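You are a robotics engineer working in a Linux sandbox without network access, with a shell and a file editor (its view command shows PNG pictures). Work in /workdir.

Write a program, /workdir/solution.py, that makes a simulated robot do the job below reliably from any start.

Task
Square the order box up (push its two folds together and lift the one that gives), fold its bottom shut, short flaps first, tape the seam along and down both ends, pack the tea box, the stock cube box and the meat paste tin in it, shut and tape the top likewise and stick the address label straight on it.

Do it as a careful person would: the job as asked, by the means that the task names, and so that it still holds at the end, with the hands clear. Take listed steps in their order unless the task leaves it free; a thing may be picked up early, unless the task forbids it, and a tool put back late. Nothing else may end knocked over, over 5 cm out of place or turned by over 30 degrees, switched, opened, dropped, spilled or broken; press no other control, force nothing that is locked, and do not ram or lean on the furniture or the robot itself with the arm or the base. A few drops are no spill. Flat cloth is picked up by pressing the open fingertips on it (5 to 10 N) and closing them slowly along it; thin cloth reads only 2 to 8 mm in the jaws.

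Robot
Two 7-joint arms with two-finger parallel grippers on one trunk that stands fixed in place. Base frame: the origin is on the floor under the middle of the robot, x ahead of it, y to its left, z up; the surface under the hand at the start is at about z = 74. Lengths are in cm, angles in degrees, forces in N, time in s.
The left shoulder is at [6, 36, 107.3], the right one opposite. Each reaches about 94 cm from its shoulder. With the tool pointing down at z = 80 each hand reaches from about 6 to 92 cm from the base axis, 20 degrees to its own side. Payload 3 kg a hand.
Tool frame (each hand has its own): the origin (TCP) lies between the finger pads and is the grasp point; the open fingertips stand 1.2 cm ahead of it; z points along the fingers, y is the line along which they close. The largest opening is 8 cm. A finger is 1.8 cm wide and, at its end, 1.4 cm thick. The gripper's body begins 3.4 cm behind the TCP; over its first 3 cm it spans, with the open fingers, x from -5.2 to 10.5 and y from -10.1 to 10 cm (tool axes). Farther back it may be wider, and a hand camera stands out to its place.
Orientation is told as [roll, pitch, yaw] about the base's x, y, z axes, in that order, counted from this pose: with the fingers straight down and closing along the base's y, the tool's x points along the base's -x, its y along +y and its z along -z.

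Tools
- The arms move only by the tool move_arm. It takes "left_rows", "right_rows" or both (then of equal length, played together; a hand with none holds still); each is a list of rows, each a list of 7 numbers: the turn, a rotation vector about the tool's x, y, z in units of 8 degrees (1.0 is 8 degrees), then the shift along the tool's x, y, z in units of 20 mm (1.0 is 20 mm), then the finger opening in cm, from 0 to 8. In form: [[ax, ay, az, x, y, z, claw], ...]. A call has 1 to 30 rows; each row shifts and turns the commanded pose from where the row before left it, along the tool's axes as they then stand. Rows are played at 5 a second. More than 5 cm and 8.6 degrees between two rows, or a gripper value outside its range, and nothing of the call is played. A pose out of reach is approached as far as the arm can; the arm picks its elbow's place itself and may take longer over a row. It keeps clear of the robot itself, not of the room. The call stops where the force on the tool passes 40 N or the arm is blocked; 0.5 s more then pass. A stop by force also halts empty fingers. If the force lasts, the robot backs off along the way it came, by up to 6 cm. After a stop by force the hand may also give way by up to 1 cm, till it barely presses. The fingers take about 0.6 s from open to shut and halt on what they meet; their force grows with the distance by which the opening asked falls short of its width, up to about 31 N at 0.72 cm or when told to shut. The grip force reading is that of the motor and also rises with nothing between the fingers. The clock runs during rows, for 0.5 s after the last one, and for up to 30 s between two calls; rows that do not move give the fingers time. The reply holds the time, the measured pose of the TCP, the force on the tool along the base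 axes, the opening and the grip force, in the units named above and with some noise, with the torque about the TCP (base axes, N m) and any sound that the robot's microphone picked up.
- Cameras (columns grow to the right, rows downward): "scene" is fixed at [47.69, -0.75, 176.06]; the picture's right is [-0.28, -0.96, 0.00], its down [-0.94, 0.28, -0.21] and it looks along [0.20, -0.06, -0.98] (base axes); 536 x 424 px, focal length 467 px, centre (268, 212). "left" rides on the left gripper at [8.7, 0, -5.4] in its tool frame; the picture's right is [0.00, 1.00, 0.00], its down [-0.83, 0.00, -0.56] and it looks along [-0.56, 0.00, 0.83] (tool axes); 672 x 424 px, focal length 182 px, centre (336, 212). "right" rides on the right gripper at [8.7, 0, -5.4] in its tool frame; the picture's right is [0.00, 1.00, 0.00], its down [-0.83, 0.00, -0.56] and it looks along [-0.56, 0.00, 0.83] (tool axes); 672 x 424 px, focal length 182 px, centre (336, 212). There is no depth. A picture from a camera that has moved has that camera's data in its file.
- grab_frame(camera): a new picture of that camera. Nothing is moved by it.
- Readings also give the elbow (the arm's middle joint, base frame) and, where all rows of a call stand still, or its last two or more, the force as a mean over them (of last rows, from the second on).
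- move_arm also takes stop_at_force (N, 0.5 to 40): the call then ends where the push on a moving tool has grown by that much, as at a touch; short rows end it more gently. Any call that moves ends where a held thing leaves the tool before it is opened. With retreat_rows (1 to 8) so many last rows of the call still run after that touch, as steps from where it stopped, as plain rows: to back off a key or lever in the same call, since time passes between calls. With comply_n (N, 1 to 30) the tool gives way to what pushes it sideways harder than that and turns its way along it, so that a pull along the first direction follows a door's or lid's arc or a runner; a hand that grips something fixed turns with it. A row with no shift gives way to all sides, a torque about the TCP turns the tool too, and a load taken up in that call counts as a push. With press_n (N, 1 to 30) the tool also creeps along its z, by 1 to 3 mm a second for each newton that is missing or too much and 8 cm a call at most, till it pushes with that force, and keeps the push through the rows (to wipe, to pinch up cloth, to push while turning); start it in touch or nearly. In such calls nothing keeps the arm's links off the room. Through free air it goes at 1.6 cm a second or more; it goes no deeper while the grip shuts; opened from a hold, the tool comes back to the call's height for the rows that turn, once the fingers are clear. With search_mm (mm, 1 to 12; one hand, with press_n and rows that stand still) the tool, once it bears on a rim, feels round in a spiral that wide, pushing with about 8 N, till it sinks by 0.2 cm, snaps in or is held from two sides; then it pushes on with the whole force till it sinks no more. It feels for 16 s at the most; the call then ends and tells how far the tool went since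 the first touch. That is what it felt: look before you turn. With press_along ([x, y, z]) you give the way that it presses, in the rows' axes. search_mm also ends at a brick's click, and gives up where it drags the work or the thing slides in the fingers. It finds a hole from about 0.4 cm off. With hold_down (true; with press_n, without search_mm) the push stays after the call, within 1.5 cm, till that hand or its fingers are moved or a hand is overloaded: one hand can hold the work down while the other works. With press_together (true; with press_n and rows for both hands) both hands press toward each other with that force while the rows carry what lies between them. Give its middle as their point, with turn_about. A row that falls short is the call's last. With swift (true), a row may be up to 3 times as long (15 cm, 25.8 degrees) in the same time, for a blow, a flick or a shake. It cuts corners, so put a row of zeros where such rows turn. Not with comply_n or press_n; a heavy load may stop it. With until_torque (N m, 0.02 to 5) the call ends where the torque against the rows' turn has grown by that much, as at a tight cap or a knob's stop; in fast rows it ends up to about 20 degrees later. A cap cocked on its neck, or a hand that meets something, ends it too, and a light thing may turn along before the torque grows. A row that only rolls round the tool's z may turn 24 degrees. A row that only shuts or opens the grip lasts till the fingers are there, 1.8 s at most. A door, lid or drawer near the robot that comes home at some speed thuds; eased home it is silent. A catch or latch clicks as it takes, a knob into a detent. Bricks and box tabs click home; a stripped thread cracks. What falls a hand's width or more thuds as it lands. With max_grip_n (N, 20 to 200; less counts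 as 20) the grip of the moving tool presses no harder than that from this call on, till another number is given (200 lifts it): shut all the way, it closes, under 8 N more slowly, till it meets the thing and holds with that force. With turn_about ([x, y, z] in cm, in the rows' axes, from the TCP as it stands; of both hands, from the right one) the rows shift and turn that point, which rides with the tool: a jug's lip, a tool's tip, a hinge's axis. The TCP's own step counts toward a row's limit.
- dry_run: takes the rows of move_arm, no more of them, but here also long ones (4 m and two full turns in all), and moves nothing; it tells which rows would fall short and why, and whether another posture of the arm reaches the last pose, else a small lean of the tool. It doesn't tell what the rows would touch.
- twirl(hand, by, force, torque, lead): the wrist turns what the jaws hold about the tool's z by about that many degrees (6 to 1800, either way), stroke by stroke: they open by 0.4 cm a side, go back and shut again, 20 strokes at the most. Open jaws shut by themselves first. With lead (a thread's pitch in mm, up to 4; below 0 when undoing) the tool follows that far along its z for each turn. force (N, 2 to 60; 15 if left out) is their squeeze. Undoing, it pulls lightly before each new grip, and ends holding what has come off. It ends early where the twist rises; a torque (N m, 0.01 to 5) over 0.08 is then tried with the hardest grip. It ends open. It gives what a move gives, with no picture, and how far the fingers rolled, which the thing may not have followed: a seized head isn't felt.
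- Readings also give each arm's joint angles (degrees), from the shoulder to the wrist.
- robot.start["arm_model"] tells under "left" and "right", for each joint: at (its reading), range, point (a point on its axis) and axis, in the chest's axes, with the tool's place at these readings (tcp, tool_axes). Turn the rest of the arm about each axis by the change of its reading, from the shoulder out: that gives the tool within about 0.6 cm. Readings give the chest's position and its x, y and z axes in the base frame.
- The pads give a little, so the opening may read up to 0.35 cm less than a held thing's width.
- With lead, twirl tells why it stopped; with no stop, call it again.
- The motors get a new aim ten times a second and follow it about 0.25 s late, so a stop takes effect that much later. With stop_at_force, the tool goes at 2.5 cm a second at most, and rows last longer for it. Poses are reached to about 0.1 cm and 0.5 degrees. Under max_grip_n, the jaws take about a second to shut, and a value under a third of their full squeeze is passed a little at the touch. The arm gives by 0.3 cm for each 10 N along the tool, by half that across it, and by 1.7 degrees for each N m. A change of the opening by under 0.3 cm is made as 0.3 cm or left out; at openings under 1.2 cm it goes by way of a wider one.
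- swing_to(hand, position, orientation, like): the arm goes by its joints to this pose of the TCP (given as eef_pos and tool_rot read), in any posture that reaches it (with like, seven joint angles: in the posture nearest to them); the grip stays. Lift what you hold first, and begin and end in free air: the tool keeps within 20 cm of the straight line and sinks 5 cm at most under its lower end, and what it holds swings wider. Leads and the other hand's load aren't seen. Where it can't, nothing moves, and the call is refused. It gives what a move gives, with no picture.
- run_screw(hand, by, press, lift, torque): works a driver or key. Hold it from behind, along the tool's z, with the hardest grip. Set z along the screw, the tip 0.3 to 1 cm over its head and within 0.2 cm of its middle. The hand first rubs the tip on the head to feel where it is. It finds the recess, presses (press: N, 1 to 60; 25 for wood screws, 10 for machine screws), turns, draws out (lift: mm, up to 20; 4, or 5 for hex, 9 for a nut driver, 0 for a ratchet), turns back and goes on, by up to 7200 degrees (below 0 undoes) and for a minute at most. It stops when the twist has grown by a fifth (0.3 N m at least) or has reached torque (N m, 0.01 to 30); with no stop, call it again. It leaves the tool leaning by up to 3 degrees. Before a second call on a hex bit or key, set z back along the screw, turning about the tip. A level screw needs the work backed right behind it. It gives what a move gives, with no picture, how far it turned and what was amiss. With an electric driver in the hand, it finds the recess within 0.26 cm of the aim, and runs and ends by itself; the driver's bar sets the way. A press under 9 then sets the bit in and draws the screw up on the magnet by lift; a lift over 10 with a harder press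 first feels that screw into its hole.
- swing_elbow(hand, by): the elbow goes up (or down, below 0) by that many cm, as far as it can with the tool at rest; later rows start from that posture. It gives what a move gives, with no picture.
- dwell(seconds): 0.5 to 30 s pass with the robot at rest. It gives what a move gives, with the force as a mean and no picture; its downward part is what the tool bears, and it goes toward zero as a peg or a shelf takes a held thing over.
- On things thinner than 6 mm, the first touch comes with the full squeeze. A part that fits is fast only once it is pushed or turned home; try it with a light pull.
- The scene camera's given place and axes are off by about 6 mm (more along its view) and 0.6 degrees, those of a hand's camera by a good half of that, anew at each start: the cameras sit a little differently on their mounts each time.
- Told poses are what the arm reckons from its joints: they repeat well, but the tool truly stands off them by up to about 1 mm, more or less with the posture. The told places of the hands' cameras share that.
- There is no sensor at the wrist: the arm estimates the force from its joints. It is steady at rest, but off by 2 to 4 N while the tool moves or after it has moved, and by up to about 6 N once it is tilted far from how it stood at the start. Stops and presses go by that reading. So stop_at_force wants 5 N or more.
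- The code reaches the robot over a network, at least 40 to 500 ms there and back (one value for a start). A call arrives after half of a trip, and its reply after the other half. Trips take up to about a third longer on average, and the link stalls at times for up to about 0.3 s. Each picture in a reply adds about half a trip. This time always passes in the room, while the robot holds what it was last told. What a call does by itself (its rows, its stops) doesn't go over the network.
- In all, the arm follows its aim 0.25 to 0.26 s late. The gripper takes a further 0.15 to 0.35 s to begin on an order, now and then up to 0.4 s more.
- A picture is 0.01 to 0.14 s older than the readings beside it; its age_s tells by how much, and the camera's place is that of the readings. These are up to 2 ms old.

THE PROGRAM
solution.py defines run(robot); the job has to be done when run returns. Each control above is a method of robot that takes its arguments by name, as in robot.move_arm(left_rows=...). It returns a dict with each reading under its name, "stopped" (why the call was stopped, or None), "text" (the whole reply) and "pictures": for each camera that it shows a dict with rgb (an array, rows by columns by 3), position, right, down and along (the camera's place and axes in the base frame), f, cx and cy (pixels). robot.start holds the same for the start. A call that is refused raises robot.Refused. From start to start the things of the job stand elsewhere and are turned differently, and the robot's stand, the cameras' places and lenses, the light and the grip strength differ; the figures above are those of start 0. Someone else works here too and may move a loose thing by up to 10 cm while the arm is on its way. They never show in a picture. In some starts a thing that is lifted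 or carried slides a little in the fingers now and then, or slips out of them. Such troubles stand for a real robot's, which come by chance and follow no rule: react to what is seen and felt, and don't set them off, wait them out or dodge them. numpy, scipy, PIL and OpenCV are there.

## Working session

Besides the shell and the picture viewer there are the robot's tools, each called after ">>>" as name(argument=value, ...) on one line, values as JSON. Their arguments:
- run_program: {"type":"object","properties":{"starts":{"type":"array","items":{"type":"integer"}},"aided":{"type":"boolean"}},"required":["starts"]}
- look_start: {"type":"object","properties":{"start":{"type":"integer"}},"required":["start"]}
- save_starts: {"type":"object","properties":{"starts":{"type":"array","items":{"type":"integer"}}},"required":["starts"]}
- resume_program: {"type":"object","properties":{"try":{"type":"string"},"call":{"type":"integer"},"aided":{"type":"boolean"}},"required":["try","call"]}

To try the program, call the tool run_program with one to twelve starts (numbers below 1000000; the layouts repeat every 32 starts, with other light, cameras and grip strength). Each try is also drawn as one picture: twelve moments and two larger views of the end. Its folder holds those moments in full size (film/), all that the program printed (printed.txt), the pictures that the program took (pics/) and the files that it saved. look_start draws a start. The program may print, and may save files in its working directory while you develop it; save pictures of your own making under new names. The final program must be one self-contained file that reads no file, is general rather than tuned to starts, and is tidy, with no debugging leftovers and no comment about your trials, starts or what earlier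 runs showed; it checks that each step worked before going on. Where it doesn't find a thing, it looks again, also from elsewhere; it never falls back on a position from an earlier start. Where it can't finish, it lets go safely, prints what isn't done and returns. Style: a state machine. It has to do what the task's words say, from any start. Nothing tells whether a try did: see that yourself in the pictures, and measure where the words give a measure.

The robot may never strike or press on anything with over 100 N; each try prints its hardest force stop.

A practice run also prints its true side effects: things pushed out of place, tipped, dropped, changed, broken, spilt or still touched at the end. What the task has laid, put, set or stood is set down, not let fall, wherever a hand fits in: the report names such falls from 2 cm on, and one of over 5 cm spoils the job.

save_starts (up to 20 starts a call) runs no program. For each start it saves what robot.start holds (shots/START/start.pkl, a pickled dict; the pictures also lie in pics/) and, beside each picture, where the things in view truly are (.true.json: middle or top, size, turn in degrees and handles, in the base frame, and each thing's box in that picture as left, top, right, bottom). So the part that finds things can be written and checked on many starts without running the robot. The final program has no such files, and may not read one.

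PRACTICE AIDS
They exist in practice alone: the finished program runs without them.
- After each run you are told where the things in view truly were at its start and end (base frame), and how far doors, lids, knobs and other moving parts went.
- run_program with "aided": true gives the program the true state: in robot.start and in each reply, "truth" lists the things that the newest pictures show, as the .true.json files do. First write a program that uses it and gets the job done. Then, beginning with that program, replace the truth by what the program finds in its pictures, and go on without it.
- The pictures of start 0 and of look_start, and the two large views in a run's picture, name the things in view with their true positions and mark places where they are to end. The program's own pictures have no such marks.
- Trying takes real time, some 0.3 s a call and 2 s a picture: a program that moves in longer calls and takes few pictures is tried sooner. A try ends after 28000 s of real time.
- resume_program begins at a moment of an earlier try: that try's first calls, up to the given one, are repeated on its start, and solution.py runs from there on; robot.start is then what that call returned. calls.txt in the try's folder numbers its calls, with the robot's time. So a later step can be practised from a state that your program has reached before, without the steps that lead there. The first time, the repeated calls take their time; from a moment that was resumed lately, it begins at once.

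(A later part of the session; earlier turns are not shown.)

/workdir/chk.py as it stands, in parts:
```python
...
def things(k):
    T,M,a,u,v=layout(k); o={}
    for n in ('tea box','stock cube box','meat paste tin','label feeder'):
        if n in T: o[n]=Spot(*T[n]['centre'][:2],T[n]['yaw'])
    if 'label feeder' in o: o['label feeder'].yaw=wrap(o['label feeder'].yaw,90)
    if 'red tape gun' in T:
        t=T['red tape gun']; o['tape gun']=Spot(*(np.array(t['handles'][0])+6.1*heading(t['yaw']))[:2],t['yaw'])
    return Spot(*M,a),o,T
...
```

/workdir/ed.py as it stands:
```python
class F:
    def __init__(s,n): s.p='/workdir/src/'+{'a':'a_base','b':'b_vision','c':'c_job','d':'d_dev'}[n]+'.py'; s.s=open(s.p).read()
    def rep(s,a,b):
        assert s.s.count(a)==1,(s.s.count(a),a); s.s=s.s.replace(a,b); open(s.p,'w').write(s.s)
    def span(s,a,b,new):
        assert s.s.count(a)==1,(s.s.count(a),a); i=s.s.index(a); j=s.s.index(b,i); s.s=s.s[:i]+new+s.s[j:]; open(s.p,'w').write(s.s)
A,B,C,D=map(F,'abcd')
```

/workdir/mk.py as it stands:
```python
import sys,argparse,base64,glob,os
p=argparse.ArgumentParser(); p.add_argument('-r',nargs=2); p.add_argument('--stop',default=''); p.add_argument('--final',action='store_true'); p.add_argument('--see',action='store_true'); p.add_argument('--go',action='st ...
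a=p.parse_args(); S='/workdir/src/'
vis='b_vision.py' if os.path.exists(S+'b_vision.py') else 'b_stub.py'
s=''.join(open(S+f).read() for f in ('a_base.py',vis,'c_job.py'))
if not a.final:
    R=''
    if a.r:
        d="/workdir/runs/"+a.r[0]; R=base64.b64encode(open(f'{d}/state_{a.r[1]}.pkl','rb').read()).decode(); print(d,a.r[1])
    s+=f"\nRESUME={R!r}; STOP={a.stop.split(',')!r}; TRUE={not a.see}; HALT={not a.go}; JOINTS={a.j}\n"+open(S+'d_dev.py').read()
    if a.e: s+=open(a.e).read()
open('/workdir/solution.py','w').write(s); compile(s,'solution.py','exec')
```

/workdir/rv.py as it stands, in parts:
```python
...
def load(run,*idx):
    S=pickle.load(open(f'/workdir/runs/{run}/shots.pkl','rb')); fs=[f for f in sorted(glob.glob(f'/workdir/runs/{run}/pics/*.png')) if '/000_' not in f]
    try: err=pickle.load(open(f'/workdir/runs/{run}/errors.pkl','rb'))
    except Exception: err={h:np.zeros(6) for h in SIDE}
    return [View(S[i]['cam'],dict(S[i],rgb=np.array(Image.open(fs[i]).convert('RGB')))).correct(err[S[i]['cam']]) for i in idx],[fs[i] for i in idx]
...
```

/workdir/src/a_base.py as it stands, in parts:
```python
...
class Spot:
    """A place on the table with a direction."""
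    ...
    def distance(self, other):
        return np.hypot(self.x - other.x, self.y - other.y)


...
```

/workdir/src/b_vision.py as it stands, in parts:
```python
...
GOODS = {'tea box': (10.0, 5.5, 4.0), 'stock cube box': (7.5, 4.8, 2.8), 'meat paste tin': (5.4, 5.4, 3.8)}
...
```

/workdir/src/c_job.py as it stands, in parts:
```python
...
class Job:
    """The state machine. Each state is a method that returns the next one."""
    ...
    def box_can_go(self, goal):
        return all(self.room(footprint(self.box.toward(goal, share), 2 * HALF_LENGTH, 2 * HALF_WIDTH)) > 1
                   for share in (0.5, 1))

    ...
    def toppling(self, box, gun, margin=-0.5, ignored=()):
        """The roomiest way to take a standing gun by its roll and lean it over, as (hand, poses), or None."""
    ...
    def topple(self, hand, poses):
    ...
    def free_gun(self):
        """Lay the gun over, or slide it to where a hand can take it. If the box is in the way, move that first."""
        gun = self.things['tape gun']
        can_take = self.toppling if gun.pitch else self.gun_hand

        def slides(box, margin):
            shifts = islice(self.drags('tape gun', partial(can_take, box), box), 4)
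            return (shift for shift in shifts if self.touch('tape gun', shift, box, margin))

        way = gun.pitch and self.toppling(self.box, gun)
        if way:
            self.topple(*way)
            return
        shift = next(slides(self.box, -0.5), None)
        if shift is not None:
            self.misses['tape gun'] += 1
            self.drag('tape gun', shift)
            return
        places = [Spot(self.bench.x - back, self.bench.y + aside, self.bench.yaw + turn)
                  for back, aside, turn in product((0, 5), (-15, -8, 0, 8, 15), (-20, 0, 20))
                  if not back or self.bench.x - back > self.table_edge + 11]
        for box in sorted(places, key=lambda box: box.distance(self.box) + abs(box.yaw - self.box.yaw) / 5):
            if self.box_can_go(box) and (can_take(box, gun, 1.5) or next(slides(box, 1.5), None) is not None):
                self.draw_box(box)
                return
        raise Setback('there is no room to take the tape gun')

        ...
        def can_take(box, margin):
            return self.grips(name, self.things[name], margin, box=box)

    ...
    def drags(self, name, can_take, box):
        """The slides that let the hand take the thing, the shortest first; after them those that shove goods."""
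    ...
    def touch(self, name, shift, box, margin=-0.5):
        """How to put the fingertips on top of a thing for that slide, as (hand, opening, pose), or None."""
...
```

```bash
cd /workdir; cut -c1-210 runs/137_start238/log.txt | sed 's/ q\[[^]]*\]//g' | head -90
```

```text
== tidy_gun call 453 t1098
454 t1101 l[49.9,19.9,29.1] F[-1,1,-5] w7.98[0.3,-40.0,-0.3] r[50.0,-28.0,29.0] F[2,-1,0] w7.98[0.3,-40.0,-0.3]  
457 t1105 l[62.0,34.1,29.9] F[-1,0,-1] w7.98[-0.2,-4.8,25.2] r[62.0,-42.0,30.0] F[0,-1,-1] w7.98[-0.1,-5.0,-24.9]  
460 t1110 l[66.0,22.0,28.0] F[1,1,1] w7.98[-0.1,5.0,-29.9] r[66.0,-30.0,28.0] F[0,-2,0] w7.98[-0.4,4.9,29.9]  
463 t1114 l[68.1,28.0,30.0] F[-3,0,-1] w7.98[0.5,-15.0,-85.4] r[68.1,-36.0,30.0] F[0,-1,-2] w7.98[-0.1,-15.1,85.2]  
466 t1118 l[60.0,26.0,30.0] F[-2,1,-1] w7.98[0.1,-24.8,-44.9] r[60.0,-34.0,30.0] F[2,0,-2] w7.98[0.0,-25.0,44.8]  
469 t1122 l[58.0,16.0,38.1] F[-1,-1,0] w7.98[0.0,-4.8,10.2] r[57.9,-24.0,38.1] F[0,-3,-1] w7.98[0.0,-5.0,-10.0]  
   DROPPED p0 [64.9,-37.6,161.2,-21.0] [0.14, 0.14, 0.19, 0.2, 0.08, 0.09, 0.53, 0.52, 0.32, 0.32] ([68.5, -39.0, 78.9], 161.0, 90, [[77.3, -42.0, 77.2]])
472 t1157 l[42.3,57.9,39.9] F[-1,-1,1] w7.98[0.0,0.0,0.1]  
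473 t1160 r[65.2,-38.6,26.6] F[-1,-1,0] w7.98[-0.1,16.8,-18.9]  
474 swing right [-21, 22, 19, 98, -2, 78, 18]
475 t1163 r[68.3,-38.8,16.7] F[-1,-2,-1] w7.98[0.0,17.0,-18.8]  
476 t1168 r[66.0,-38.0,9.1] F[0,-2,0] w7.98[0.0,17.0,-18.8]  
477 t1170 r[66.0,-38.0,9.1] F[-1,-2,1] w5.40 g18[-0.1,17.0,-18.8]  
478 t1174 r[64.0,-44.1,8.8] F[1,0,-6] w5.40 g17[41.2,12.9,-7.8]  
479 t1176 r[64.0,-44.2,8.9] F[1,-1,-3] w8.00[41.2,12.9,-7.8]  
480 t1179 r[64.4,-48.1,13.1] F[0,-2,-3] w8.00[41.1,13.0,-7.8]  
481 t1181 r[64.4,-48.2,23.7] F[0,-1,-4] w8.00[41.0,13.0,-7.9]  
SETBACK the tape gun did not lie where the right hand could take it
482 t1183 l[42.1,58.1,39.9] F[-1,-1,0] w7.98[0.0,0.0,0.1]  
483 t1185 r[64.4,-48.2,23.7] F[0,-1,-3] w8.00[41.1,13.0,-7.8]  
484 t1186 l[42.2,58.0,39.9] F[-1,-2,0] w7.98[0.0,0.0,0.1] r[64.4,-48.2,25.6] F[1,-2,-3] w8.00[41.1,13.0,-7.9]  
== tidy_gun call 484 t1186
485 t1189 l[49.8,20.0,29.0] F[0,-1,-5] w7.98[-0.2,-39.8,0.0] r[49.9,-28.1,29.1] F[0,-3,-1] w8.00[0.5,-40.3,-0.2]  
488 t1194 l[61.9,33.9,30.1] F[-2,0,-1] w7.98[-0.1,-5.5,24.9] r[62.0,-42.0,30.0] F[0,-2,0] w8.00[-0.2,-5.0,-25.0]  
491 t1198 l[66.0,22.0,27.9] F[0,0,-1] w7.98[0.0,5.5,-29.9] r[66.0,-30.0,28.0] F[0,-2,-1] w8.00[0.1,5.0,30.2]  
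494 t1203 l[68.0,28.0,30.0] F[-2,0,1] w7.98[0.2,-15.4,-85.4] r[68.0,-35.9,30.1] F[0,-1,-3] w8.00[-0.2,-15.0,85.0]  
497 t1207 l[60.1,26.0,30.0] F[0,-1,0] w7.98[0.2,-24.9,-44.8] r[60.1,-34.0,30.1] F[0,0,-1] w8.00[-0.1,-24.9,45.2]  
500 t1212 l[58.0,16.0,38.0] F[-2,0,0] w7.98[-0.1,-4.8,10.0] r[58.1,-24.0,38.0] F[1,-3,-1] w8.00[-0.1,-5.0,-10.3]  
   DROPPED p12 [68.9,-48.5,178.3,1.0] [0.15, 0.15, 0.57, 0.57, 0.05, 0.06, 0.17, 0.18, 0.39, 0.38] ([65.8, -46.6, 76.7], 177.0, 176, [[75.0, -48.8, 76.1]])
503 t1249 r[74.9,-48.6,24.8] F[0,-1,-2] w8.00[-0.1,-0.4,178.5]  
   THING p24 tape gun [68.7,-48.5,177.5,1.0] [0.96] err[0.2,0.1,0.5] ([65.8, -46.6, 76.7], 177.0, 176)
505 t1252 r[70.8,-48.6,14.9] F[0,-1,-1] w8.00[0.0,0.0,177.8]  
   THING p25 tape gun [68.7,-48.5,177.4,1.0] [0.92] err[0.2,0.1,0.4] ([65.8, -46.6, 76.7], 177.0, 176)
507 t1256 r[71.1,-48.7,8.8] F[-1,-2,0] w5.04[0.0,-0.1,176.8]  
508 t1261 r[71.1,-48.6,2.9] F[0,-1,-1] w5.04[0.0,-0.1,176.8]  
509 t1263 r[71.1,-48.6,2.9] F[1,-1,0] w2.21 g29[-0.1,-0.1,176.8]  
510 t1270 r[64.7,-51.1,20.8] F[1,-2,-5] w2.21 g29[0.2,0.0,5.3]  
511 t1275 r[59.4,-36.3,29.0] F[2,-1,-8] w2.21 g30[62.6,89.6,-41.5]  
512 t1281 l[70.4,26.6,24.7] F[-2,2,0] w1.05[97.8,89.7,174.3]  
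513 t1282 r[59.4,-36.2,39.7] F[1,0,-9] w2.21 g29[68.4,89.8,-36.1]  
514 t1288 r[66.5,10.4,36.0] F[1,0,-8] w2.21 g29[54.8,89.8,-49.1]  
515 t1290 l[68.8,19.9,24.5] F[-1,3,-1] w1.07[65.6,89.9,142.1]  
516 t1294 l[67.4,14.0,24.5] F[-1,5,-1] w1.05[84.3,89.9,160.8]  
517 t1298 l[71.9,32.6,36.1] F[0,-2,-1] w1.05[0.1,-0.2,-13.5]  
518 t1303 l[66.4,10.3,49.6] F[-2,-1,-2] w6.01[-0.1,0.0,-104.0]  
519 t1306 l[66.4,10.4,43.6] F[-1,-1,0] w6.01[-0.1,-0.1,-104.0]  
520 t1309 l[66.4,10.3,43.6] F[-1,0,0] w2.21 g29[-0.1,0.0,-103.9]  
521 t1311 r[66.4,10.4,36.0] F[1,0,-3] w6.01[75.1,90.0,-28.6]  
522 t1314 r[63.1,-3.1,36.0] F[3,1,-4] w6.01[107.9,90.0,4.3]  
523 t1321 l[66.4,10.3,43.6] F[-1,0,-2] w2.21 g29[0.4,0.0,46.1]  
524 t1324 l[66.4,10.3,43.6] F[0,-2,-1] w2.21 g30[0.2,-0.1,76.1]  
525 t1327 r[66.4,10.4,33.5] F[1,-2,-5] w6.01[68.4,90.0,-35.3]  
526 t1329 r[66.4,10.5,33.5] F[0,-2,-5] w2.21 g29[-79.0,90.0,177.3]  
527 t1332 l[66.4,10.3,43.7] F[0,-3,1] w6.01[0.0,-0.1,76.1]  
528 t1335 l[69.8,23.9,47.2] F[-1,-1,0] w6.01[0.1,0.0,76.0]  
529 t1338 l[71.9,32.7,36.1] F[-3,0,1] w6.01[-0.1,0.3,-13.7]  
530 t1342 r[81.2,-12.8,39.5] F[0,-1,-9] w2.21 g29[-109.7,89.8,146.7]  
531 t1344 r[81.3,-12.9,26.0] F[1,0,-8] w2.21 g29[43.5,89.7,-60.3]  
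532 t1347 l[57.1,-2.9,39.6] F[-1,0,-4] w6.01[-0.1,-45.2,-13.7]  
   SLIP p26 ('[-0.0,0.0,-0.7]', np.float64(3.1)) [0.76] true [0.2,0.0,-0.8] 3.3
534 t1351 r[81.2,-12.9,39.6] F[1,0,-9] w2.21 g30[41.3,89.7,-62.5]  
535 t1354 r[59.2,-36.2,39.6] F[2,0,-8] w2.21 g28[57.3,89.8,-46.3]  
536 t1361 r[67.3,-50.8,20.2] F[1,-1,-5] w2.21 g29[-0.2,-3.3,5.1]  
537 t1364 r[67.2,-50.7,3.7] F[0,-2,-4] w2.21 g29[0.3,-3.1,5.1]  
538 t1366 r[67.2,-50.7,1.9] F[0,-2,-4] w2.21 g29[0.3,-3.1,5.1]  
539 t1368 r[67.2,-50.7,1.9] F[0,-2,0] w5.00[0.3,-3.1,5.1]  
540 t1370 r[67.2,-50.7,24.1] F[0,-1,-1] w5.00[0.3,-3.1,5.1]  
== tidy_gun call 540 t1370
541 t1374 l[49.1,13.8,39.0] F[-2,-1,-2] w8.00[-0.1,-20.2,-0.1] r[49.0,-30.2,39.0] F[0,-2,0] w8.00[-0.2,-19.9,0.3]  
   THING p27 tape gun [67.3,-50.6,5.1] [0.96,1.0][0.78,0.74] err[0.1,0.0,0.1] ([70.3, -48.6, 76.9], 5.0, 0)
== take_label call 543 t1374
END bbf90 btf90 fbf90 ftf90 lbf90 ltf102 lw89 rbf90 rtf90 ([60.1, -16.7, 79.2], 168.0, 90)
```

```bash
cd /workdir; python mk.py -r 121_start1 132 --go --see -j --stop turn_upright
```

```text
/workdir/runs/121_start1 132
```

>>> resume_program(try="121_start1", call=132, aided=true)

```text
start 1: the program ran to its end; ended at 1105 s after 365 calls; force stops 0; side effects: none; picture: runs/138_start1/film.png
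truly, at the start (base frame, cm): order box middle [73.4, 3.7, 74.2], turned -93.0 degrees; tea box middle [72.0, 21.3, 76.0], turned -172.0 degrees; order box inside top [68.9, 3.9, 82.8], turned -93.0 degrees; stock cube box middle [82.9, -30.7, 75.4], turned -84.0 degrees; meat paste tin middle [61.4, -29.2, 75.9], turned -83.0 degrees; address label middle [67.2, 33.9, 81.5], turned -52.0 degrees; order box back bottom flap middle [63.0, -12.7, 75.2], turned to 0.0 degrees (shut 90.0, open 0.0); label feeder middle [69.2, 35.5, 77.7], turned -52.0 degrees; order box back wall middle [72.4, -13.3, 75.2], turned to 178.0 degrees (shut 90.0, open 0.0); order box left bottom flap middle [64.6, 7.7, 74.9], turned to 0.0 degrees (shut 90.0, open 0.0); order box left wall middle [73.6, 7.2, 74.9], turned to 2.0 degrees (shut 90.0, open 0.0); order box front bottom flap middle [64.0, 4.2, 74.2], turned to 0.0 degrees (shut 90.0, open 0.0); order box back top flap middle [81.8, -13.8, 75.2], turned to 0.0 degrees (shut 90.0, open 0.0); order box left top flap middle [82.6, 6.7, 74.9], turned to 0.0 degrees (shut 90.0, open 0.0); order box front top flap middle [82.8, 3.1, 74.2], turned to 0.0 degrees (shut 90.0, open 0.0); red tape gun middle [84.7, -45.1, 76.9], turned 4.0 degrees
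truly, at the end (base frame, cm): order box middle [61.4, -20.2, 87.4], turned -7.0 degrees; tea box middle [72.0, 22.2, 76.0], turned -176.0 degrees; order box inside top [62.4, -11.6, 92.0], turned -7.0 degrees; stock cube box middle [82.9, -30.7, 75.4], turned -84.0 degrees; meat paste tin middle [61.4, -29.2, 75.9], turned -83.0 degrees; address label middle [67.2, 33.9, 81.5], turned -52.0 degrees; order box left bottom flap middle [54.9, -10.9, 92.1], turned to 90.6 degrees (shut 90.0, open 0.0); order box front bottom flap middle [61.8, -16.9, 95.1], turned to 53.0 degrees (shut 90.0, open 0.0); order box back bottom flap middle [63.7, -6.6, 95.2], turned to 53.5 degrees (shut 90.0, open 0.0); order box left wall middle [50.7, -10.1, 87.5], turned to 87.7 degrees (shut 90.0, open 0.0); order box right bottom flap middle [70.6, -12.5, 91.9], turned to 93.9 degrees (shut 90.0, open 0.0); order box back wall middle [64.2, -3.0, 87.6], turned to 92.3 degrees (shut 90.0, open 0.0); order box left top flap middle [50.7, -10.0, 78.5], turned to -0.0 degrees (shut 90.0, open 0.0); order box front top flap middle [61.5, -19.0, 78.2], turned to 14.5 degrees (shut 90.0, open 0.0); order box back top flap middle [64.2, -2.8, 78.3], turned to -0.9 degrees (shut 90.0, open 0.0); order box right top flap middle [74.8, -13.0, 78.5], turned to 1.1 degrees (shut 90.0, open 0.0)
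truly, parts that move: order box back bottom flap turns from 90 (shut) to 0 (open) degrees: 0 at the start, -1.5 to 90.4 on the way, 53.5 at the end; order box back wall turns from 90 (shut) to 0 (open) degrees: 178 at the start, 48.2 to 178 on the way, 92.3 at the end; order box left bottom flap turns from 90 (shut) to 0 (open) degrees: 0 at the start, 0 to 153.5 on the way, 90.6 at the end; order box left wall turns from 90 (shut) to 0 (open) degrees: 2 at the start, 2 to 131.8 on the way, 87.7 at the end; order box front bottom flap turns from 90 (shut) to 0 (open) degrees: 0 at the start, -1.5 to 90.4 on the way, 53 at the end; order box back top flap turns from 90 (shut) to 0 (open) degrees: 0 at the start, -6.1 to 0.9 on the way, -0.9 at the end; order box left top flap turns from 90 (shut) to 0 (open) degrees: 0 at the start, 0 to 0 on the way, -0 at the end; order box front top flap turns from 90 (shut) to 0 (open) degrees: 0 at the start, -0.5 to 32.7 on the way, 14.5 at the end
tape: the tape gun did not lie where the right hand could take it
tape: the tape gun did not lie where the right hand could take it
tape: the tape gun did not lie where the right hand could take it
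tape: the tape gun did not lie where the right hand could take it
tape: the tape gun did not lie where the right hand could take it
tape: the tape gun did not lie where the right hand could take it
tape: the tape gun did not lie where the right hand could take it
tape: the tape gun did not lie where the right hand could take it
tape: the tape gun did not lie where the right hand could take it
tape: the tape gun did not lie where the right hand could take it
Not done: tape the bottom, pack the goods, fold the top shut, tape the top, stick the label on, put the tape gun back
```

```bash
cd /workdir; grep -E "^==|DROPPED|THING|BOX|SETBACK|SHORT|TOUCH" runs/138_start1/log.txt | cut -c1-230 | sed 's/ q\[[^]]*\]//g' | head -70
```

```text
== tape call 132 t234
   THING p0 tape gun None [0.0,0.0][0.0,0.0]  ([65.4, 14.5, 82.7], -166.0, 90)
   THING p2 tape gun None [0.0,0.0][0.0,0.0]  ([65.4, 14.5, 82.7], -166.0, 90)
   THING p4 tape gun None [0.0,0.0][0.0,0.0]  ([65.4, 14.5, 82.7], -166.0, 90)
   THING p6 tape gun None [0.0,0.57][0.0,0.51]  ([65.4, 14.5, 82.7], -166.0, 90)
   THING p8 tape gun None [0.0,0.55][0.54,0.0]  ([65.4, 14.5, 82.7], -166.0, 90)
   THING p10 tape gun None [0.0,0.53][0.0,0.45]  ([65.4, 14.5, 82.7], -166.0, 90)
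   DROPPED p12 [64.0,13.9,196.2,49.0] [0.05, 0.05, 0.06, 0.06, 0.52, 0.52, 0.14, 0.14, 0.11, 0.12] ([65.4, 14.5, 82.7], -166.0, 90, [[70.2, 15.7, 90.8]])
   BOX p24 long flaps ajar -> long flaps ajar[62.8,-4.1,-10.9] [0.67,0.82][0.42,0.51][0.46,0.61] err[0.2,0.3,0.4] bbf44 fbf45 lbf89 lw88 rbf94 ([60.6, -12.9, 87.6], -11.0, 90)
SETBACK the tape gun did not lie where the right hand could take it
== tape call 184 t364
   DROPPED p26 [64.0,14.0,195.4,49.0] [0.06, 0.06, 0.06, 0.06, 0.56, 0.56, 0.15, 0.16, 0.12, 0.11] ([65.4, 14.5, 82.7], -166.0, 90, [[70.2, 15.7, 90.8]])
   BOX p38 long flaps ajar -> long flaps ajar[63.1,-9.7,-6.5] [0.91,0.42][0.62,0.23][0.74,0.2] err[0.1,-0.0,-0.9] bbf53 fbf52 ftf13 lbf90 lw88 rbf94 ([61.9, -18.2, 87.4], -6.0, 89)
210 t432 l[62.2,15.1,12.8] F[0,1,3] w0.95[-8.6,-5.0,39.5] TOUCH 
SETBACK the tape gun did not lie where the right hand could take it
== tape call 215 t439
   DROPPED p40 [63.0,14.9,183.9,49.0] [0.06, 0.06, 0.05, 0.06, 0.51, 0.53, 0.15, 0.15, 0.11, 0.12] ([64.6, 15.0, 82.7], -177.0, 90, [[69.5, 15.3, 90.8]])
   BOX p52 long flaps ajar -> long flaps ajar[63.2,-9.6,-6.6] [0.94,0.37][0.58,0.27][0.82,0.34] err[0.1,0.0,-0.9] bbf53 fbf52 ftf13 lbf90 lw88 rbf94 ([61.9, -18.2, 87.4], -6.0, 89)
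SETBACK the tape gun did not lie where the right hand could take it
== tape call 250 t524
   DROPPED p54 [63.0,14.8,183.8,49.0] [0.06, 0.06, 0.05, 0.05, 0.53, 0.54, 0.15, 0.15, 0.11, 0.12] ([64.6, 15.0, 82.7], -177.0, 90, [[69.5, 15.3, 90.8]])
   BOX p66 long flaps ajar -> long flaps ajar[63.1,-11.1,-8.3] [0.89,0.47][0.59,0.33][0.77,0.47] err[0.1,0.2,-1.2] bbf53 fbf53 ftf14 lbf90 lw88 rbf94 ([61.5, -19.9, 87.4], -7.0, 89)
SETBACK the tape gun did not lie where the right hand could take it
== tape call 286 t606
   DROPPED p68 [63.0,14.9,183.7,49.0] [0.06, 0.06, 0.06, 0.05, 0.51, 0.55, 0.14, 0.14, 0.11, 0.11] ([64.6, 15.0, 82.7], -177.0, 90, [[69.5, 15.3, 90.8]])
   BOX p80 long flaps ajar -> long flaps ajar[63.0,-11.1,-8.1] [0.89,0.46][0.58,0.34][0.74,0.5] err[0.1,0.2,-1.3] bbf53 fbf53 ftf14 lbf90 lw88 rbf94 ([61.5, -19.9, 87.4], -7.0, 89)
SETBACK the tape gun did not lie where the right hand could take it
== tape call 320 t684
   DROPPED p82 [63.0,14.9,183.7,49.0] [0.06, 0.06, 0.05, 0.06, 0.56, 0.55, 0.16, 0.16, 0.11, 0.11] ([64.6, 15.0, 82.7], -177.0, 90, [[69.5, 15.3, 90.8]])
   BOX p94 long flaps ajar -> long flaps ajar[62.9,-11.3,-7.8] [0.91,0.5][0.6,0.36][0.83,0.48] err[0.1,0.2,-1.0] bbf53 fbf53 ftf15 lbf90 lw88 rbf94 ([61.4, -20.0, 87.4], -7.0, 89)
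SETBACK the tape gun did not lie where the right hand could take it
== tape call 356 t771
   DROPPED p96 [63.1,14.9,183.8,49.0] [0.06, 0.06, 0.05, 0.05, 0.55, 0.55, 0.15, 0.15, 0.11, 0.11] ([64.6, 15.0, 82.7], -177.0, 90, [[69.5, 15.3, 90.8]])
   BOX p108 long flaps ajar -> long flaps ajar[62.9,-11.4,-7.9] [0.9,0.45][0.6,0.34][0.76,0.49] err[0.1,0.1,-1.1] bbf53 fbf53 ftf15 lbf90 lw88 rbf94 ([61.5, -20.1, 87.4], -7.0, 89)
SETBACK the tape gun did not lie where the right hand could take it
== tape call 391 t852
   DROPPED p110 [63.1,14.8,183.8,49.0] [0.04, 0.04, 0.05, 0.05, 0.54, 0.55, 0.15, 0.15, 0.11, 0.11] ([64.6, 15.0, 82.7], -177.0, 90, [[69.5, 15.3, 90.8]])
   BOX p122 long flaps ajar -> long flaps ajar[63.0,-11.1,-7.0] [0.88,0.56][0.6,0.36][0.83,0.48] err[0.1,0.3,-0.2] bbf54 fbf53 ftf14 lbf91 lw88 rbf94 ([61.4, -20.1, 87.4], -7.0, 89)
SETBACK the tape gun did not lie where the right hand could take it
== tape call 428 t941
   DROPPED p124 [63.0,14.9,183.8,49.0] [0.06, 0.05, 0.05, 0.05, 0.54, 0.54, 0.15, 0.15, 0.11, 0.11] ([64.6, 15.0, 82.7], -177.0, 90, [[69.5, 15.3, 90.8]])
   BOX p136 long flaps ajar -> long flaps ajar[63.0,-11.4,-8.1] [0.92,0.46][0.59,0.34][0.8,0.47] err[0.1,0.2,-1.2] bbf54 fbf53 ftf14 lbf91 lw88 rbf94 ([61.4, -20.1, 87.4], -7.0, 89)
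SETBACK the tape gun did not lie where the right hand could take it
== tape call 461 t1018
   DROPPED p138 [63.0,14.9,183.7,49.0] [0.06, 0.06, 0.05, 0.06, 0.54, 0.54, 0.14, 0.14, 0.11, 0.11] ([64.6, 15.0, 82.7], -177.0, 90, [[69.5, 15.3, 90.8]])
   BOX p150 long flaps ajar -> long flaps ajar[62.9,-11.4,-8.2] [0.91,0.47][0.62,0.31][0.79,0.48] err[0.1,0.1,-1.4] bbf54 fbf53 ftf14 lbf90 lw88 rbf94 ([61.4, -20.1, 87.4], -7.0, 89)
SETBACK the tape gun did not lie where the right hand could take it
```

View /workdir/runs/138_start1/film.png

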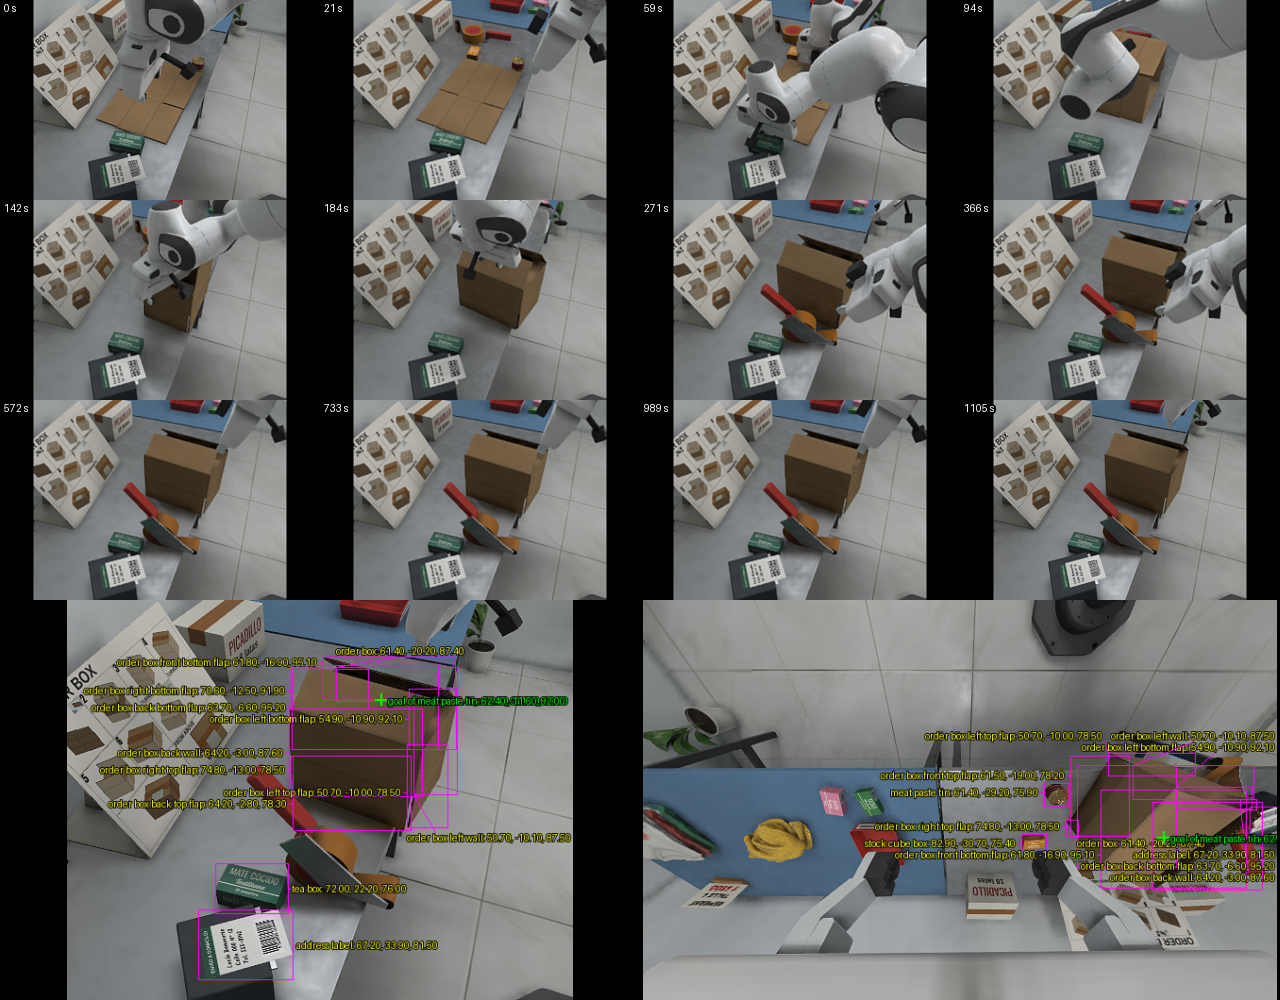

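```bash
cd /workdir; cat tp.py | head -60; cat > t.py <<'EOF'
import pickle,sys,numpy as np
src=''.join(open('/workdir/src/'+f).read() for f in ('a_base.py','b_vision.py','c_job.py')); exec(src)
def unplain(x):
    if isinstance(x,tuple) and len(x) in(4,5,6) and isinstance(x[0],str) and x[0]=='Spot': return Spot(*x[1:])
    if isinstance(x,dict): return {k:unplain(v) for k,v in x.items()}
    return x
B=unplain(pickle.load(open('runs/138_start1/state_286.pkl','rb')))
j=Job.__new__(Job); j.__dict__.update(B['job']); j.box=Spot(63.0,-11.1,-8.1)
print(j.bench,j.things,j.table_edge)
gun=j.things['tape gun']; can_take=j.toppling
def slides(box,margin):
    return [(s.tolist(),bool(j.touch('tape gun',s,box,margin))) for s in islice(j.drags('tape gun',partial(can_take,box),box),4)]
print('now',bool(j.toppling(j.box,gun)),slides(j.box,-.5))
for m in (-.5,-1.5,-2.5,-4): print(m,bool(j.toppling(j.box,gun,m)),bool(j.toppling(j.box,gun,m,GOODS)))
places=[Spot(j.bench.x-back,j.bench.y+aside,j.bench.yaw+turn) for back,aside,turn in product((0,5),(-15,-8,0,8,15),(-20,0,20)) if not back or j.bench.x-back>j.table_edge+11]
for b in sorted(places,key=lambda b:b.distance(j.box)+abs(b.yaw-j.box.yaw)/5)[:9]:
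    print(b,j.box_can_go(b),bool(can_take(b,gun,1.5)),slides(b,1.5))
EOF
time python t.py
```

```text
from rv import *
import time
from multiprocessing import Pool
class J(Job):
    def __init__(s): s.table_edge=49.75; s.bench=s.box=Spot(62,-8.5,-12); s.did=[]
    def topple(s,h,p): s.did.append(('topple',h,np.round(p[-1][1][:,2],2).tolist()))
    def drag(s,n,sh): s.did.append(('drag',sh[:2].tolist())); g=s.things[n]; s.things[n]=replace(g,x=g.x+sh[0],y=g.y+sh[1])
    def draw_box(s,b): s.did.append(('box',)); s.box=b
def f(a):
    g,up=a; j=J(); j.upright=up; j.things={'tape gun':g,'label feeder':Spot(85.4,32,0)}; t=time.time()
    if j.room_by_box(outline_of('tape gun',g),'tape gun')<0: return None
    try:
        for k in range(4):
            j.free_gun()
            if j.did[-1][0]=='topple': break
    except Setback: j.did.append(('STUCK',))
    return (g.pitch,round(g.x),round(g.y),round(g.yaw),up),j.did,round(time.time()-t)
if __name__=='__main__':
    for a in ((Spot(71,-53.4,155,True,186),1),(Spot(64.9,-37.7,161,True,-21),1),(Spot(81.1,-43.5,130,True,-21),1),(Spot(81.4,10.7,124.5,True,-21),0),(Spot(64,14,-164,True,49),0)): print(f(a))
    rng=np.random.default_rng(0)
    L=[(Spot(rng.uniform(56,84),rng.uniform(-62,20),rng.uniform(-180,180),True,p),k%2) for p in (49,-21,186) for k in range(80)]
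    with Pool(2) as P: R=[r for r in P.map(f,L,1) if r]
    for p in (49,-21,186): print(p,Counter('+'.join(d[0] for d in r[1]) for r in R if r[0][0]==p))
    print([r[0] for r in R if r[1][-1][0]!='topple'],max(r[2] for r in R))
Spot(x=np.float64(62.5), y=np.float64(-4.549330624871288), yaw=-12, fallen=False, pitch=0) {'tea box': Spot(x=np.float64(71.9441746477137), y=np.float64(22.22536394401461), yaw=np.float64(5.435491832180908), fallen=False, pitch=0), 'stock cube box': Spot(x=np.float64(82.70135284973247), y=np.float64(-30.694786895700062), yaw=np.float64(96.16871292021841), fallen=False, pitch=0), 'meat paste tin': Spot(x=np.float64(61.28926732729336), y=np.float64(-29.06699476636572), yaw=np.float64(-0.0015017262970924655), fallen=False, pitch=0), 'tape gun': Spot(x=np.float64(63.03834502765385), y=np.float64(14.788782091796472), yaw=np.float64(183.81454688822157), fallen=True, pitch=49), 'label feeder': Spot(x=np.float64(69.47087676047596), y=np.float64(35.631471422036164), yaw=np.float64(37.71408946440832), fallen=False, pitch=0)} 54.5
now False []
-0.5 False False
-1.5 False False
-2.5 False False
-4 True True
Spot(x=np.float64(62.5), y=np.float64(-12.549330624871288), yaw=-12, fallen=False, pitch=0) True False [([0.0, 8.0, 0.0], True), ([10.0, 6.0, 0.0], True), ([12.0, 6.0, 0.0], False)]
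Spot(x=np.float64(62.5), y=np.float64(-12.549330624871288), yaw=8, fallen=False, pitch=0) True False [([2.0, 6.0, 0.0], True), ([0.0, 8.0, 0.0], True), ([-2.0, 8.0, 0.0], True), ([0.0, 6.0, 0.0], True)]
Spot(x=np.float64(62.5), y=np.float64(-12.549330624871288), yaw=-32, fallen=False, pitch=0) True False [([-2.0, 8.0, 0.0], True)]
Spot(x=np.float64(62.5), y=np.float64(-4.549330624871288), yaw=-12, fallen=False, pitch=0) True False []
Spot(x=np.float64(62.5), y=np.float64(-19.54933062487129), yaw=-12, fallen=False, pitch=0) False False [([10.0, 0.0, 0.0], False), ([12.0, 0.0, 0.0], False), ([6.0, 0.0, 0.0], False), ([8.0, 0.0, 0.0], False)]
Spot(x=np.float64(62.5), y=np.float64(-4.549330624871288), yaw=8, fallen=False, pitch=0) True False []
Spot(x=np.float64(62.5), y=np.float64(-4.549330624871288), yaw=-32, fallen=False, pitch=0) True False []
Spot(x=np.float64(62.5), y=np.float64(-19.54933062487129), yaw=8, fallen=False, pitch=0) False True [([2.0, 0.0, 0.0], False), ([4.0, 0.0, 0.0], False), ([6.0, 0.0, 0.0], False), ([8.0, 0.0, 0.0], False)]
Spot(x=np.float64(62.5), y=np.float64(-19.54933062487129), yaw=-32, fallen=False, pitch=0) False False [([12.0, 0.0, 0.0], False), ([-2.0, 2.0, 0.0], True), ([0.0, 4.0, 0.0], True), ([-2.0, 4.0, 0.0], True)]
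real	0m40.007s
user	0m40.062s
sys	0m0.076s
```

```bash
cd /workdir; awk '/^== tape call 184/,/^== tape call 286/' runs/138_start1/log.txt | grep -vE "^[0-9]+ t[0-9]+ l\[.*r\[" | cut -c1-170 | sed 's/ q\[[^]]*\]//g' | head -60
```

```text
== tape call 184 t364
   DROPPED p26 [64.0,14.0,195.4,49.0] [0.06, 0.06, 0.06, 0.06, 0.56, 0.56, 0.15, 0.16, 0.12, 0.11] ([65.4, 14.5, 82.7], -166.0, 90, [[70.2, 15.7, 90.8]])
   things tea[0.88,0.0]err[-0.0,-0.0,1.0] stock[0.02,0.95]err[-0.0,-0.2,-0.4] meat[0.0,1.0]err[-0.1,-0.1,-0.0] label[0.89,0.49]err[0.1,0.3,89.4]
   BOX p38 long flaps ajar -> long flaps ajar[63.1,-9.7,-6.5] [0.91,0.42][0.62,0.23][0.74,0.2] err[0.1,-0.0,-0.9] bbf53 fbf52 ftf13 lbf90 lw88 rbf94 ([61.9, -18.2, 87.4],
206 t423 r[41.9,-57.9,40.1] F[-2,0,1] w8.01[-0.2,0.1,-0.2]  
207 t425 l[59.4,16.1,34.9] F[2,0,1] w0.98[-8.6,-4.9,39.0]  
208 swing left [-30, -3, 50, 121, 3, 51, 57]
209 t428 l[62.2,15.1,16.6] F[1,1,0] w0.98[-8.6,-4.9,39.0]  
210 t432 l[62.2,15.1,12.8] F[0,1,3] w0.95[-8.6,-5.0,39.5] TOUCH 
211 t434 l[60.2,17.2,11.5] F[-1,-1,4] w1.01[-8.9,-5.1,39.5]  
212 t435 l[60.2,17.1,31.6] F[1,2,-1] w0.98[-8.6,-4.9,39.5]  
SETBACK the tape gun did not lie where the right hand could take it
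213 t437 l[60.2,17.0,31.6] F[0,2,1] w2.46[-8.6,-4.9,39.5]  
214 t438 r[41.9,-57.9,40.1] F[0,1,2] w8.01[-0.2,0.1,-0.1]  
== tape call 215 t439
   DROPPED p40 [63.0,14.9,183.9,49.0] [0.06, 0.06, 0.05, 0.06, 0.51, 0.53, 0.15, 0.15, 0.11, 0.12] ([64.6, 15.0, 82.7], -177.0, 90, [[69.5, 15.3, 90.8]])
235 swing right [6, -33, 1, 148, -3, 45, 8]
   things tea[0.82,0.21]err[-0.0,-0.0,0.4] stock[0.0,0.84]err[-0.0,-0.4,0.6] meat[0.0,1.0]err[-0.2,-0.2,0.0] label[0.86,0.54]err[0.1,0.4,89.8]
   BOX p52 long flaps ajar -> long flaps ajar[63.2,-9.6,-6.6] [0.94,0.37][0.58,0.27][0.82,0.34] err[0.1,0.0,-0.9] bbf53 fbf52 ftf13 lbf90 lw88 rbf94 ([61.9, -18.2, 87.4],
238 t508 r[41.9,-58.1,40.0] F[-1,2,2] w8.01[0.4,-0.1,0.0]  
239 t511 l[54.7,-8.7,30.3] F[0,2,0] w8.01[0.1,-12.1,-6.7]  
240 t514 l[54.8,-8.7,20.5] F[0,0,10] w7.92[0.0,-12.3,-6.7]  
241 t514 l[54.8,-8.8,20.3] F[-2,1,11] w7.90[0.1,-12.2,-6.7]  
242 t515 l[54.8,-8.8,20.2] F[-2,-1,15] w7.87[0.2,-12.3,-6.7]  
243 t516 l[54.8,-8.8,20.2] F[-3,-1,19] w7.87[0.4,-12.3,-6.8]  
244 t517 l[54.8,-8.8,20.2] F[-3,-1,19] w7.87[0.5,-12.3,-6.8]  
245 t518 l[54.8,-8.8,20.2] F[-3,-1,21] w7.87[0.6,-12.3,-6.8]  
246 t519 l[54.2,-10.8,20.0] F[-5,3,15] w8.01[0.8,-12.0,-11.7]  
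247 t521 l[54.3,-10.8,33.1] F[1,2,1] w8.01[0.1,-11.9,-12.1]  
SETBACK the tape gun did not lie where the right hand could take it
248 t522 l[54.3,-10.8,33.1] F[1,2,1] w8.01[0.0,-11.9,-12.1]  
249 t523 r[42.0,-58.0,39.9] F[0,1,1] w8.01[0.3,0.4,0.0]  
== tape call 250 t524
   DROPPED p54 [63.0,14.8,183.8,49.0] [0.06, 0.06, 0.05, 0.05, 0.53, 0.54, 0.15, 0.15, 0.11, 0.12] ([64.6, 15.0, 82.7], -177.0, 90, [[69.5, 15.3, 90.8]])
270 swing left [6, -20, 27, 134, -2, 47, 34]
   things tea[0.73,0.26]err[0.1,-0.0,1.4] stock[0.0,0.95]err[-0.0,-0.2,0.2] meat[0.0,1.0]err[-0.1,-0.1,-0.0] label[0.89,0.46]err[0.1,0.3,89.7]
   BOX p66 long flaps ajar -> long flaps ajar[63.1,-11.1,-8.3] [0.89,0.47][0.59,0.33][0.77,0.47] err[0.1,0.2,-1.2] bbf53 fbf53 ftf14 lbf90 lw88 rbf94 ([61.5, -19.9, 87.4]
273 t591 r[42.0,-58.1,40.1] F[-1,0,1] w8.01[-0.2,-0.2,-0.1]  
274 t593 l[54.7,-9.9,30.3] F[-2,2,2] w8.01[0.0,-12.1,-8.2]  
275 t596 l[54.7,-10.1,20.5] F[-1,0,8] w7.92[-0.2,-12.3,-8.2]  
276 t596 l[54.7,-10.1,20.2] F[-2,1,12] w7.90[-0.2,-12.3,-8.2]  
277 t597 l[54.7,-10.0,20.1] F[0,-2,14] w7.90[-0.1,-12.4,-8.2]  
278 t598 l[54.7,-10.1,20.1] F[-1,-1,19] w7.90[0.1,-12.5,-8.3]  
279 t599 l[54.7,-10.1,20.1] F[-2,-1,20] w7.87[0.2,-12.3,-8.3]  
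280 t600 l[54.7,-10.1,20.1] F[-2,-1,21] w7.87[0.3,-12.3,-8.3]  
281 t600 l[54.7,-10.1,20.1] F[-2,-1,23] w7.87[0.4,-12.4,-8.4]  
282 t602 l[54.3,-10.9,20.0] F[-2,0,20] w8.01[0.9,-12.1,-11.6]  
283 t603 l[54.4,-10.6,32.8] F[1,0,0] w8.01[0.0,-11.7,-12.0]  
SETBACK the tape gun did not lie where the right hand could take it
284 t604 l[54.4,-10.6,32.7] F[1,1,1] w8.01[0.0,-11.9,-12.0]  
285 t605 r[42.0,-58.0,40.1] F[-2,1,1] w8.01[-0.3,-0.2,-0.1]  
== tape call 286 t606
```

```bash
cd /workdir; cat > e.py <<'EOF'
from ed import *
C.rep('''        for box in sorted(places, key=lambda box: box.distance(self.box) + abs(box.yaw - self.box.yaw) / 5):
            if self.box_can_go(box) and (can_take(box, gun, 1.5) or next(slides(box, 1.5), None) is not None):
''','''        for box in sorted((box for box in places if way_to(box) > 3), key=way_to):
            if self.box_can_go(box) and (can_take(box, gun, 1.5) or next(slides(box, 1.5), None) is not None):
''')
C.rep('''        way = gun.pitch and self.toppling(self.box, gun)
        if way:
            self.topple(*way)
''','''        def way_to(box):
            return box.distance(self.box) + abs(box.yaw - self.box.yaw) / 5

        way = gun.pitch and self.toppling(self.box, gun)
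        if way:
            self.topple(*way)
''')
EOF
python e.py; python mk.py -r 121_start26 132 --go --see -j --stop turn_upright
```

```text
/workdir/runs/121_start26 132
```

>>> resume_program(try="121_start26", call=132, aided=true)

```text
start 26: the program ran to its end; ended at 681 s after 225 calls; force stops 0; side effects: none; picture: runs/139_start26/film.png
truly, at the start (base frame, cm): tea box middle [56.4, 26.5, 76.0], turned -145.0 degrees; order box inside top [59.0, 4.5, 82.8], turned -90.0 degrees; stock cube box middle [66.0, -31.5, 75.4], turned -4.0 degrees; meat paste tin middle [56.0, -29.0, 75.9], turned -40.0 degrees; address label middle [69.5, 33.0, 81.5], turned -90.0 degrees; order box back bottom flap middle [54.1, -12.5, 75.2], turned to 0.0 degrees (shut 90.0, open 0.0); order box right bottom flap middle [54.5, -16.0, 74.5], turned to -0.0 degrees (shut 90.0, open 0.0); order box left bottom flap middle [54.5, 8.0, 74.9], turned to 0.0 degrees (shut 90.0, open 0.0); order box back wall middle [63.5, -12.5, 75.2], turned to 178.0 degrees (shut 90.0, open 0.0); order box right wall middle [63.5, -16.0, 74.5], turned to 2.0 degrees (shut 90.0, open 0.0); order box front bottom flap middle [54.1, 4.5, 74.2], turned to 0.0 degrees (shut 90.0, open 0.0); order box left wall middle [63.5, 8.0, 74.9], turned to 2.0 degrees (shut 90.0, open 0.0); label feeder middle [72.1, 33.0, 77.7], turned -90.0 degrees; order box back top flap middle [72.9, -12.5, 75.2], turned to 0.0 degrees (shut 90.0, open 0.0); order box left top flap middle [72.5, 8.0, 74.9], turned to 0.0 degrees (shut 90.0, open 0.0); order box front top flap middle [72.9, 4.5, 74.2], turned to 0.0 degrees (shut 90.0, open 0.0)
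truly, at the end (base frame, cm): order box middle [60.3, -15.2, 87.6], turned -10.0 degrees; tea box middle [56.4, 26.5, 76.0], turned -145.0 degrees; order box inside top [61.7, -6.7, 92.1], turned -10.0 degrees; stock cube box middle [66.0, -31.5, 75.4], turned -4.0 degrees; meat paste tin middle [55.9, -29.7, 75.9], turned -39.0 degrees; address label middle [69.5, 33.0, 81.5], turned -90.0 degrees; order box front bottom flap middle [61.0, -11.0, 92.7], turned to 90.2 degrees (shut 90.0, open 0.0); order box left bottom flap middle [54.3, -5.5, 92.2], turned to 91.7 degrees (shut 90.0, open 0.0); order box back bottom flap middle [63.1, -2.5, 92.7], turned to 90.3 degrees (shut 90.0, open 0.0); order box left wall middle [50.0, -4.6, 87.6], turned to 87.7 degrees (shut 90.0, open 0.0); order box back wall middle [63.8, 1.8, 87.6], turned to 92.3 degrees (shut 90.0, open 0.0); order box front top flap middle [60.3, -15.0, 78.3], turned to 3.5 degrees (shut 90.0, open 0.0); order box left top flap middle [50.1, -4.7, 78.6], turned to 1.4 degrees (shut 90.0, open 0.0); order box back top flap middle [63.8, 1.4, 78.3], turned to 4.6 degrees (shut 90.0, open 0.0); red tape gun middle [67.0, -45.1, 76.9], turned 10.0 degrees
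truly, parts that move: order box back bottom flap turns from 90 (shut) to 0 (open) degrees: 0 at the start, 0 to 90.4 on the way, 90.3 at the end; order box right bottom flap turns from 90 (shut) to 0 (open) degrees: -0 at the start, -0 to 162.9 on the way, 93.3 at the end; order box left bottom flap turns from 90 (shut) to 0 (open) degrees: 0 at the start, 0 to 159.2 on the way, 91.7 at the end; order box back wall turns from 90 (shut) to 0 (open) degrees: 178 at the start, 48 to 178 on the way, 92.3 at the end; order box right wall turns from 90 (shut) to 0 (open) degrees: 2 at the start, 2 to 132 on the way, 87.7 at the end; order box front bottom flap turns from 90 (shut) to 0 (open) degrees: 0 at the start, -0.2 to 90.4 on the way, 90.2 at the end; order box left wall turns from 90 (shut) to 0 (open) degrees: 2 at the start, 2 to 132 on the way, 87.7 at the end; order box back top flap turns from 90 (shut) to 0 (open) degrees: 0 at the start, -2.5 to 17.5 on the way, 4.6 at the end
tape: the tape gun did not lie where the right hand could take it
tape: the tape gun did not lie where the right hand could take it
tape: the tape gun did not lie where the right hand could take it
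tape: the box had to be slid back to its place
```

```bash
cd /workdir; grep -E "DROPPED|SETBACK" runs/139_start26/log.txt | cut -c1-200; python mk.py -r 121_start1 132 --go --see -j --stop turn_upright
```

```text
   DROPPED p12 [81.5,10.8,124.1,-21.0] [0.17, 0.19, 0.29, 0.29, 0.04, 0.03, 0.46, 0.45, 0.38, 0.38] ([83.7, 7.4, 78.9], 123.0, 90, [[88.8, -0.4, 77.2]])
SETBACK the tape gun did not lie where the right hand could take it
   DROPPED p26 [81.4,10.8,124.3,-21.0] [0.16, 0.16, 0.22, 0.22, 0.05, 0.04, 0.38, 0.38, 0.27, 0.27] ([83.7, 7.4, 78.9], 123.0, 90, [[88.8, -0.4, 77.2]])
SETBACK the tape gun did not lie where the right hand could take it
   DROPPED p40 [65.3,11.8,41.8,1.0] [0.21, 0.21, 0.47, 0.48, 0.03, 0.03, 0.28, 0.28, 0.35, 0.35] ([68.9, 12.5, 76.7], 41.0, 176, [[60.8, 7.6, 76.1]])
SETBACK the tape gun did not lie where the right hand could take it
SETBACK the box had to be slid back to its place
/workdir/runs/121_start1 132
```

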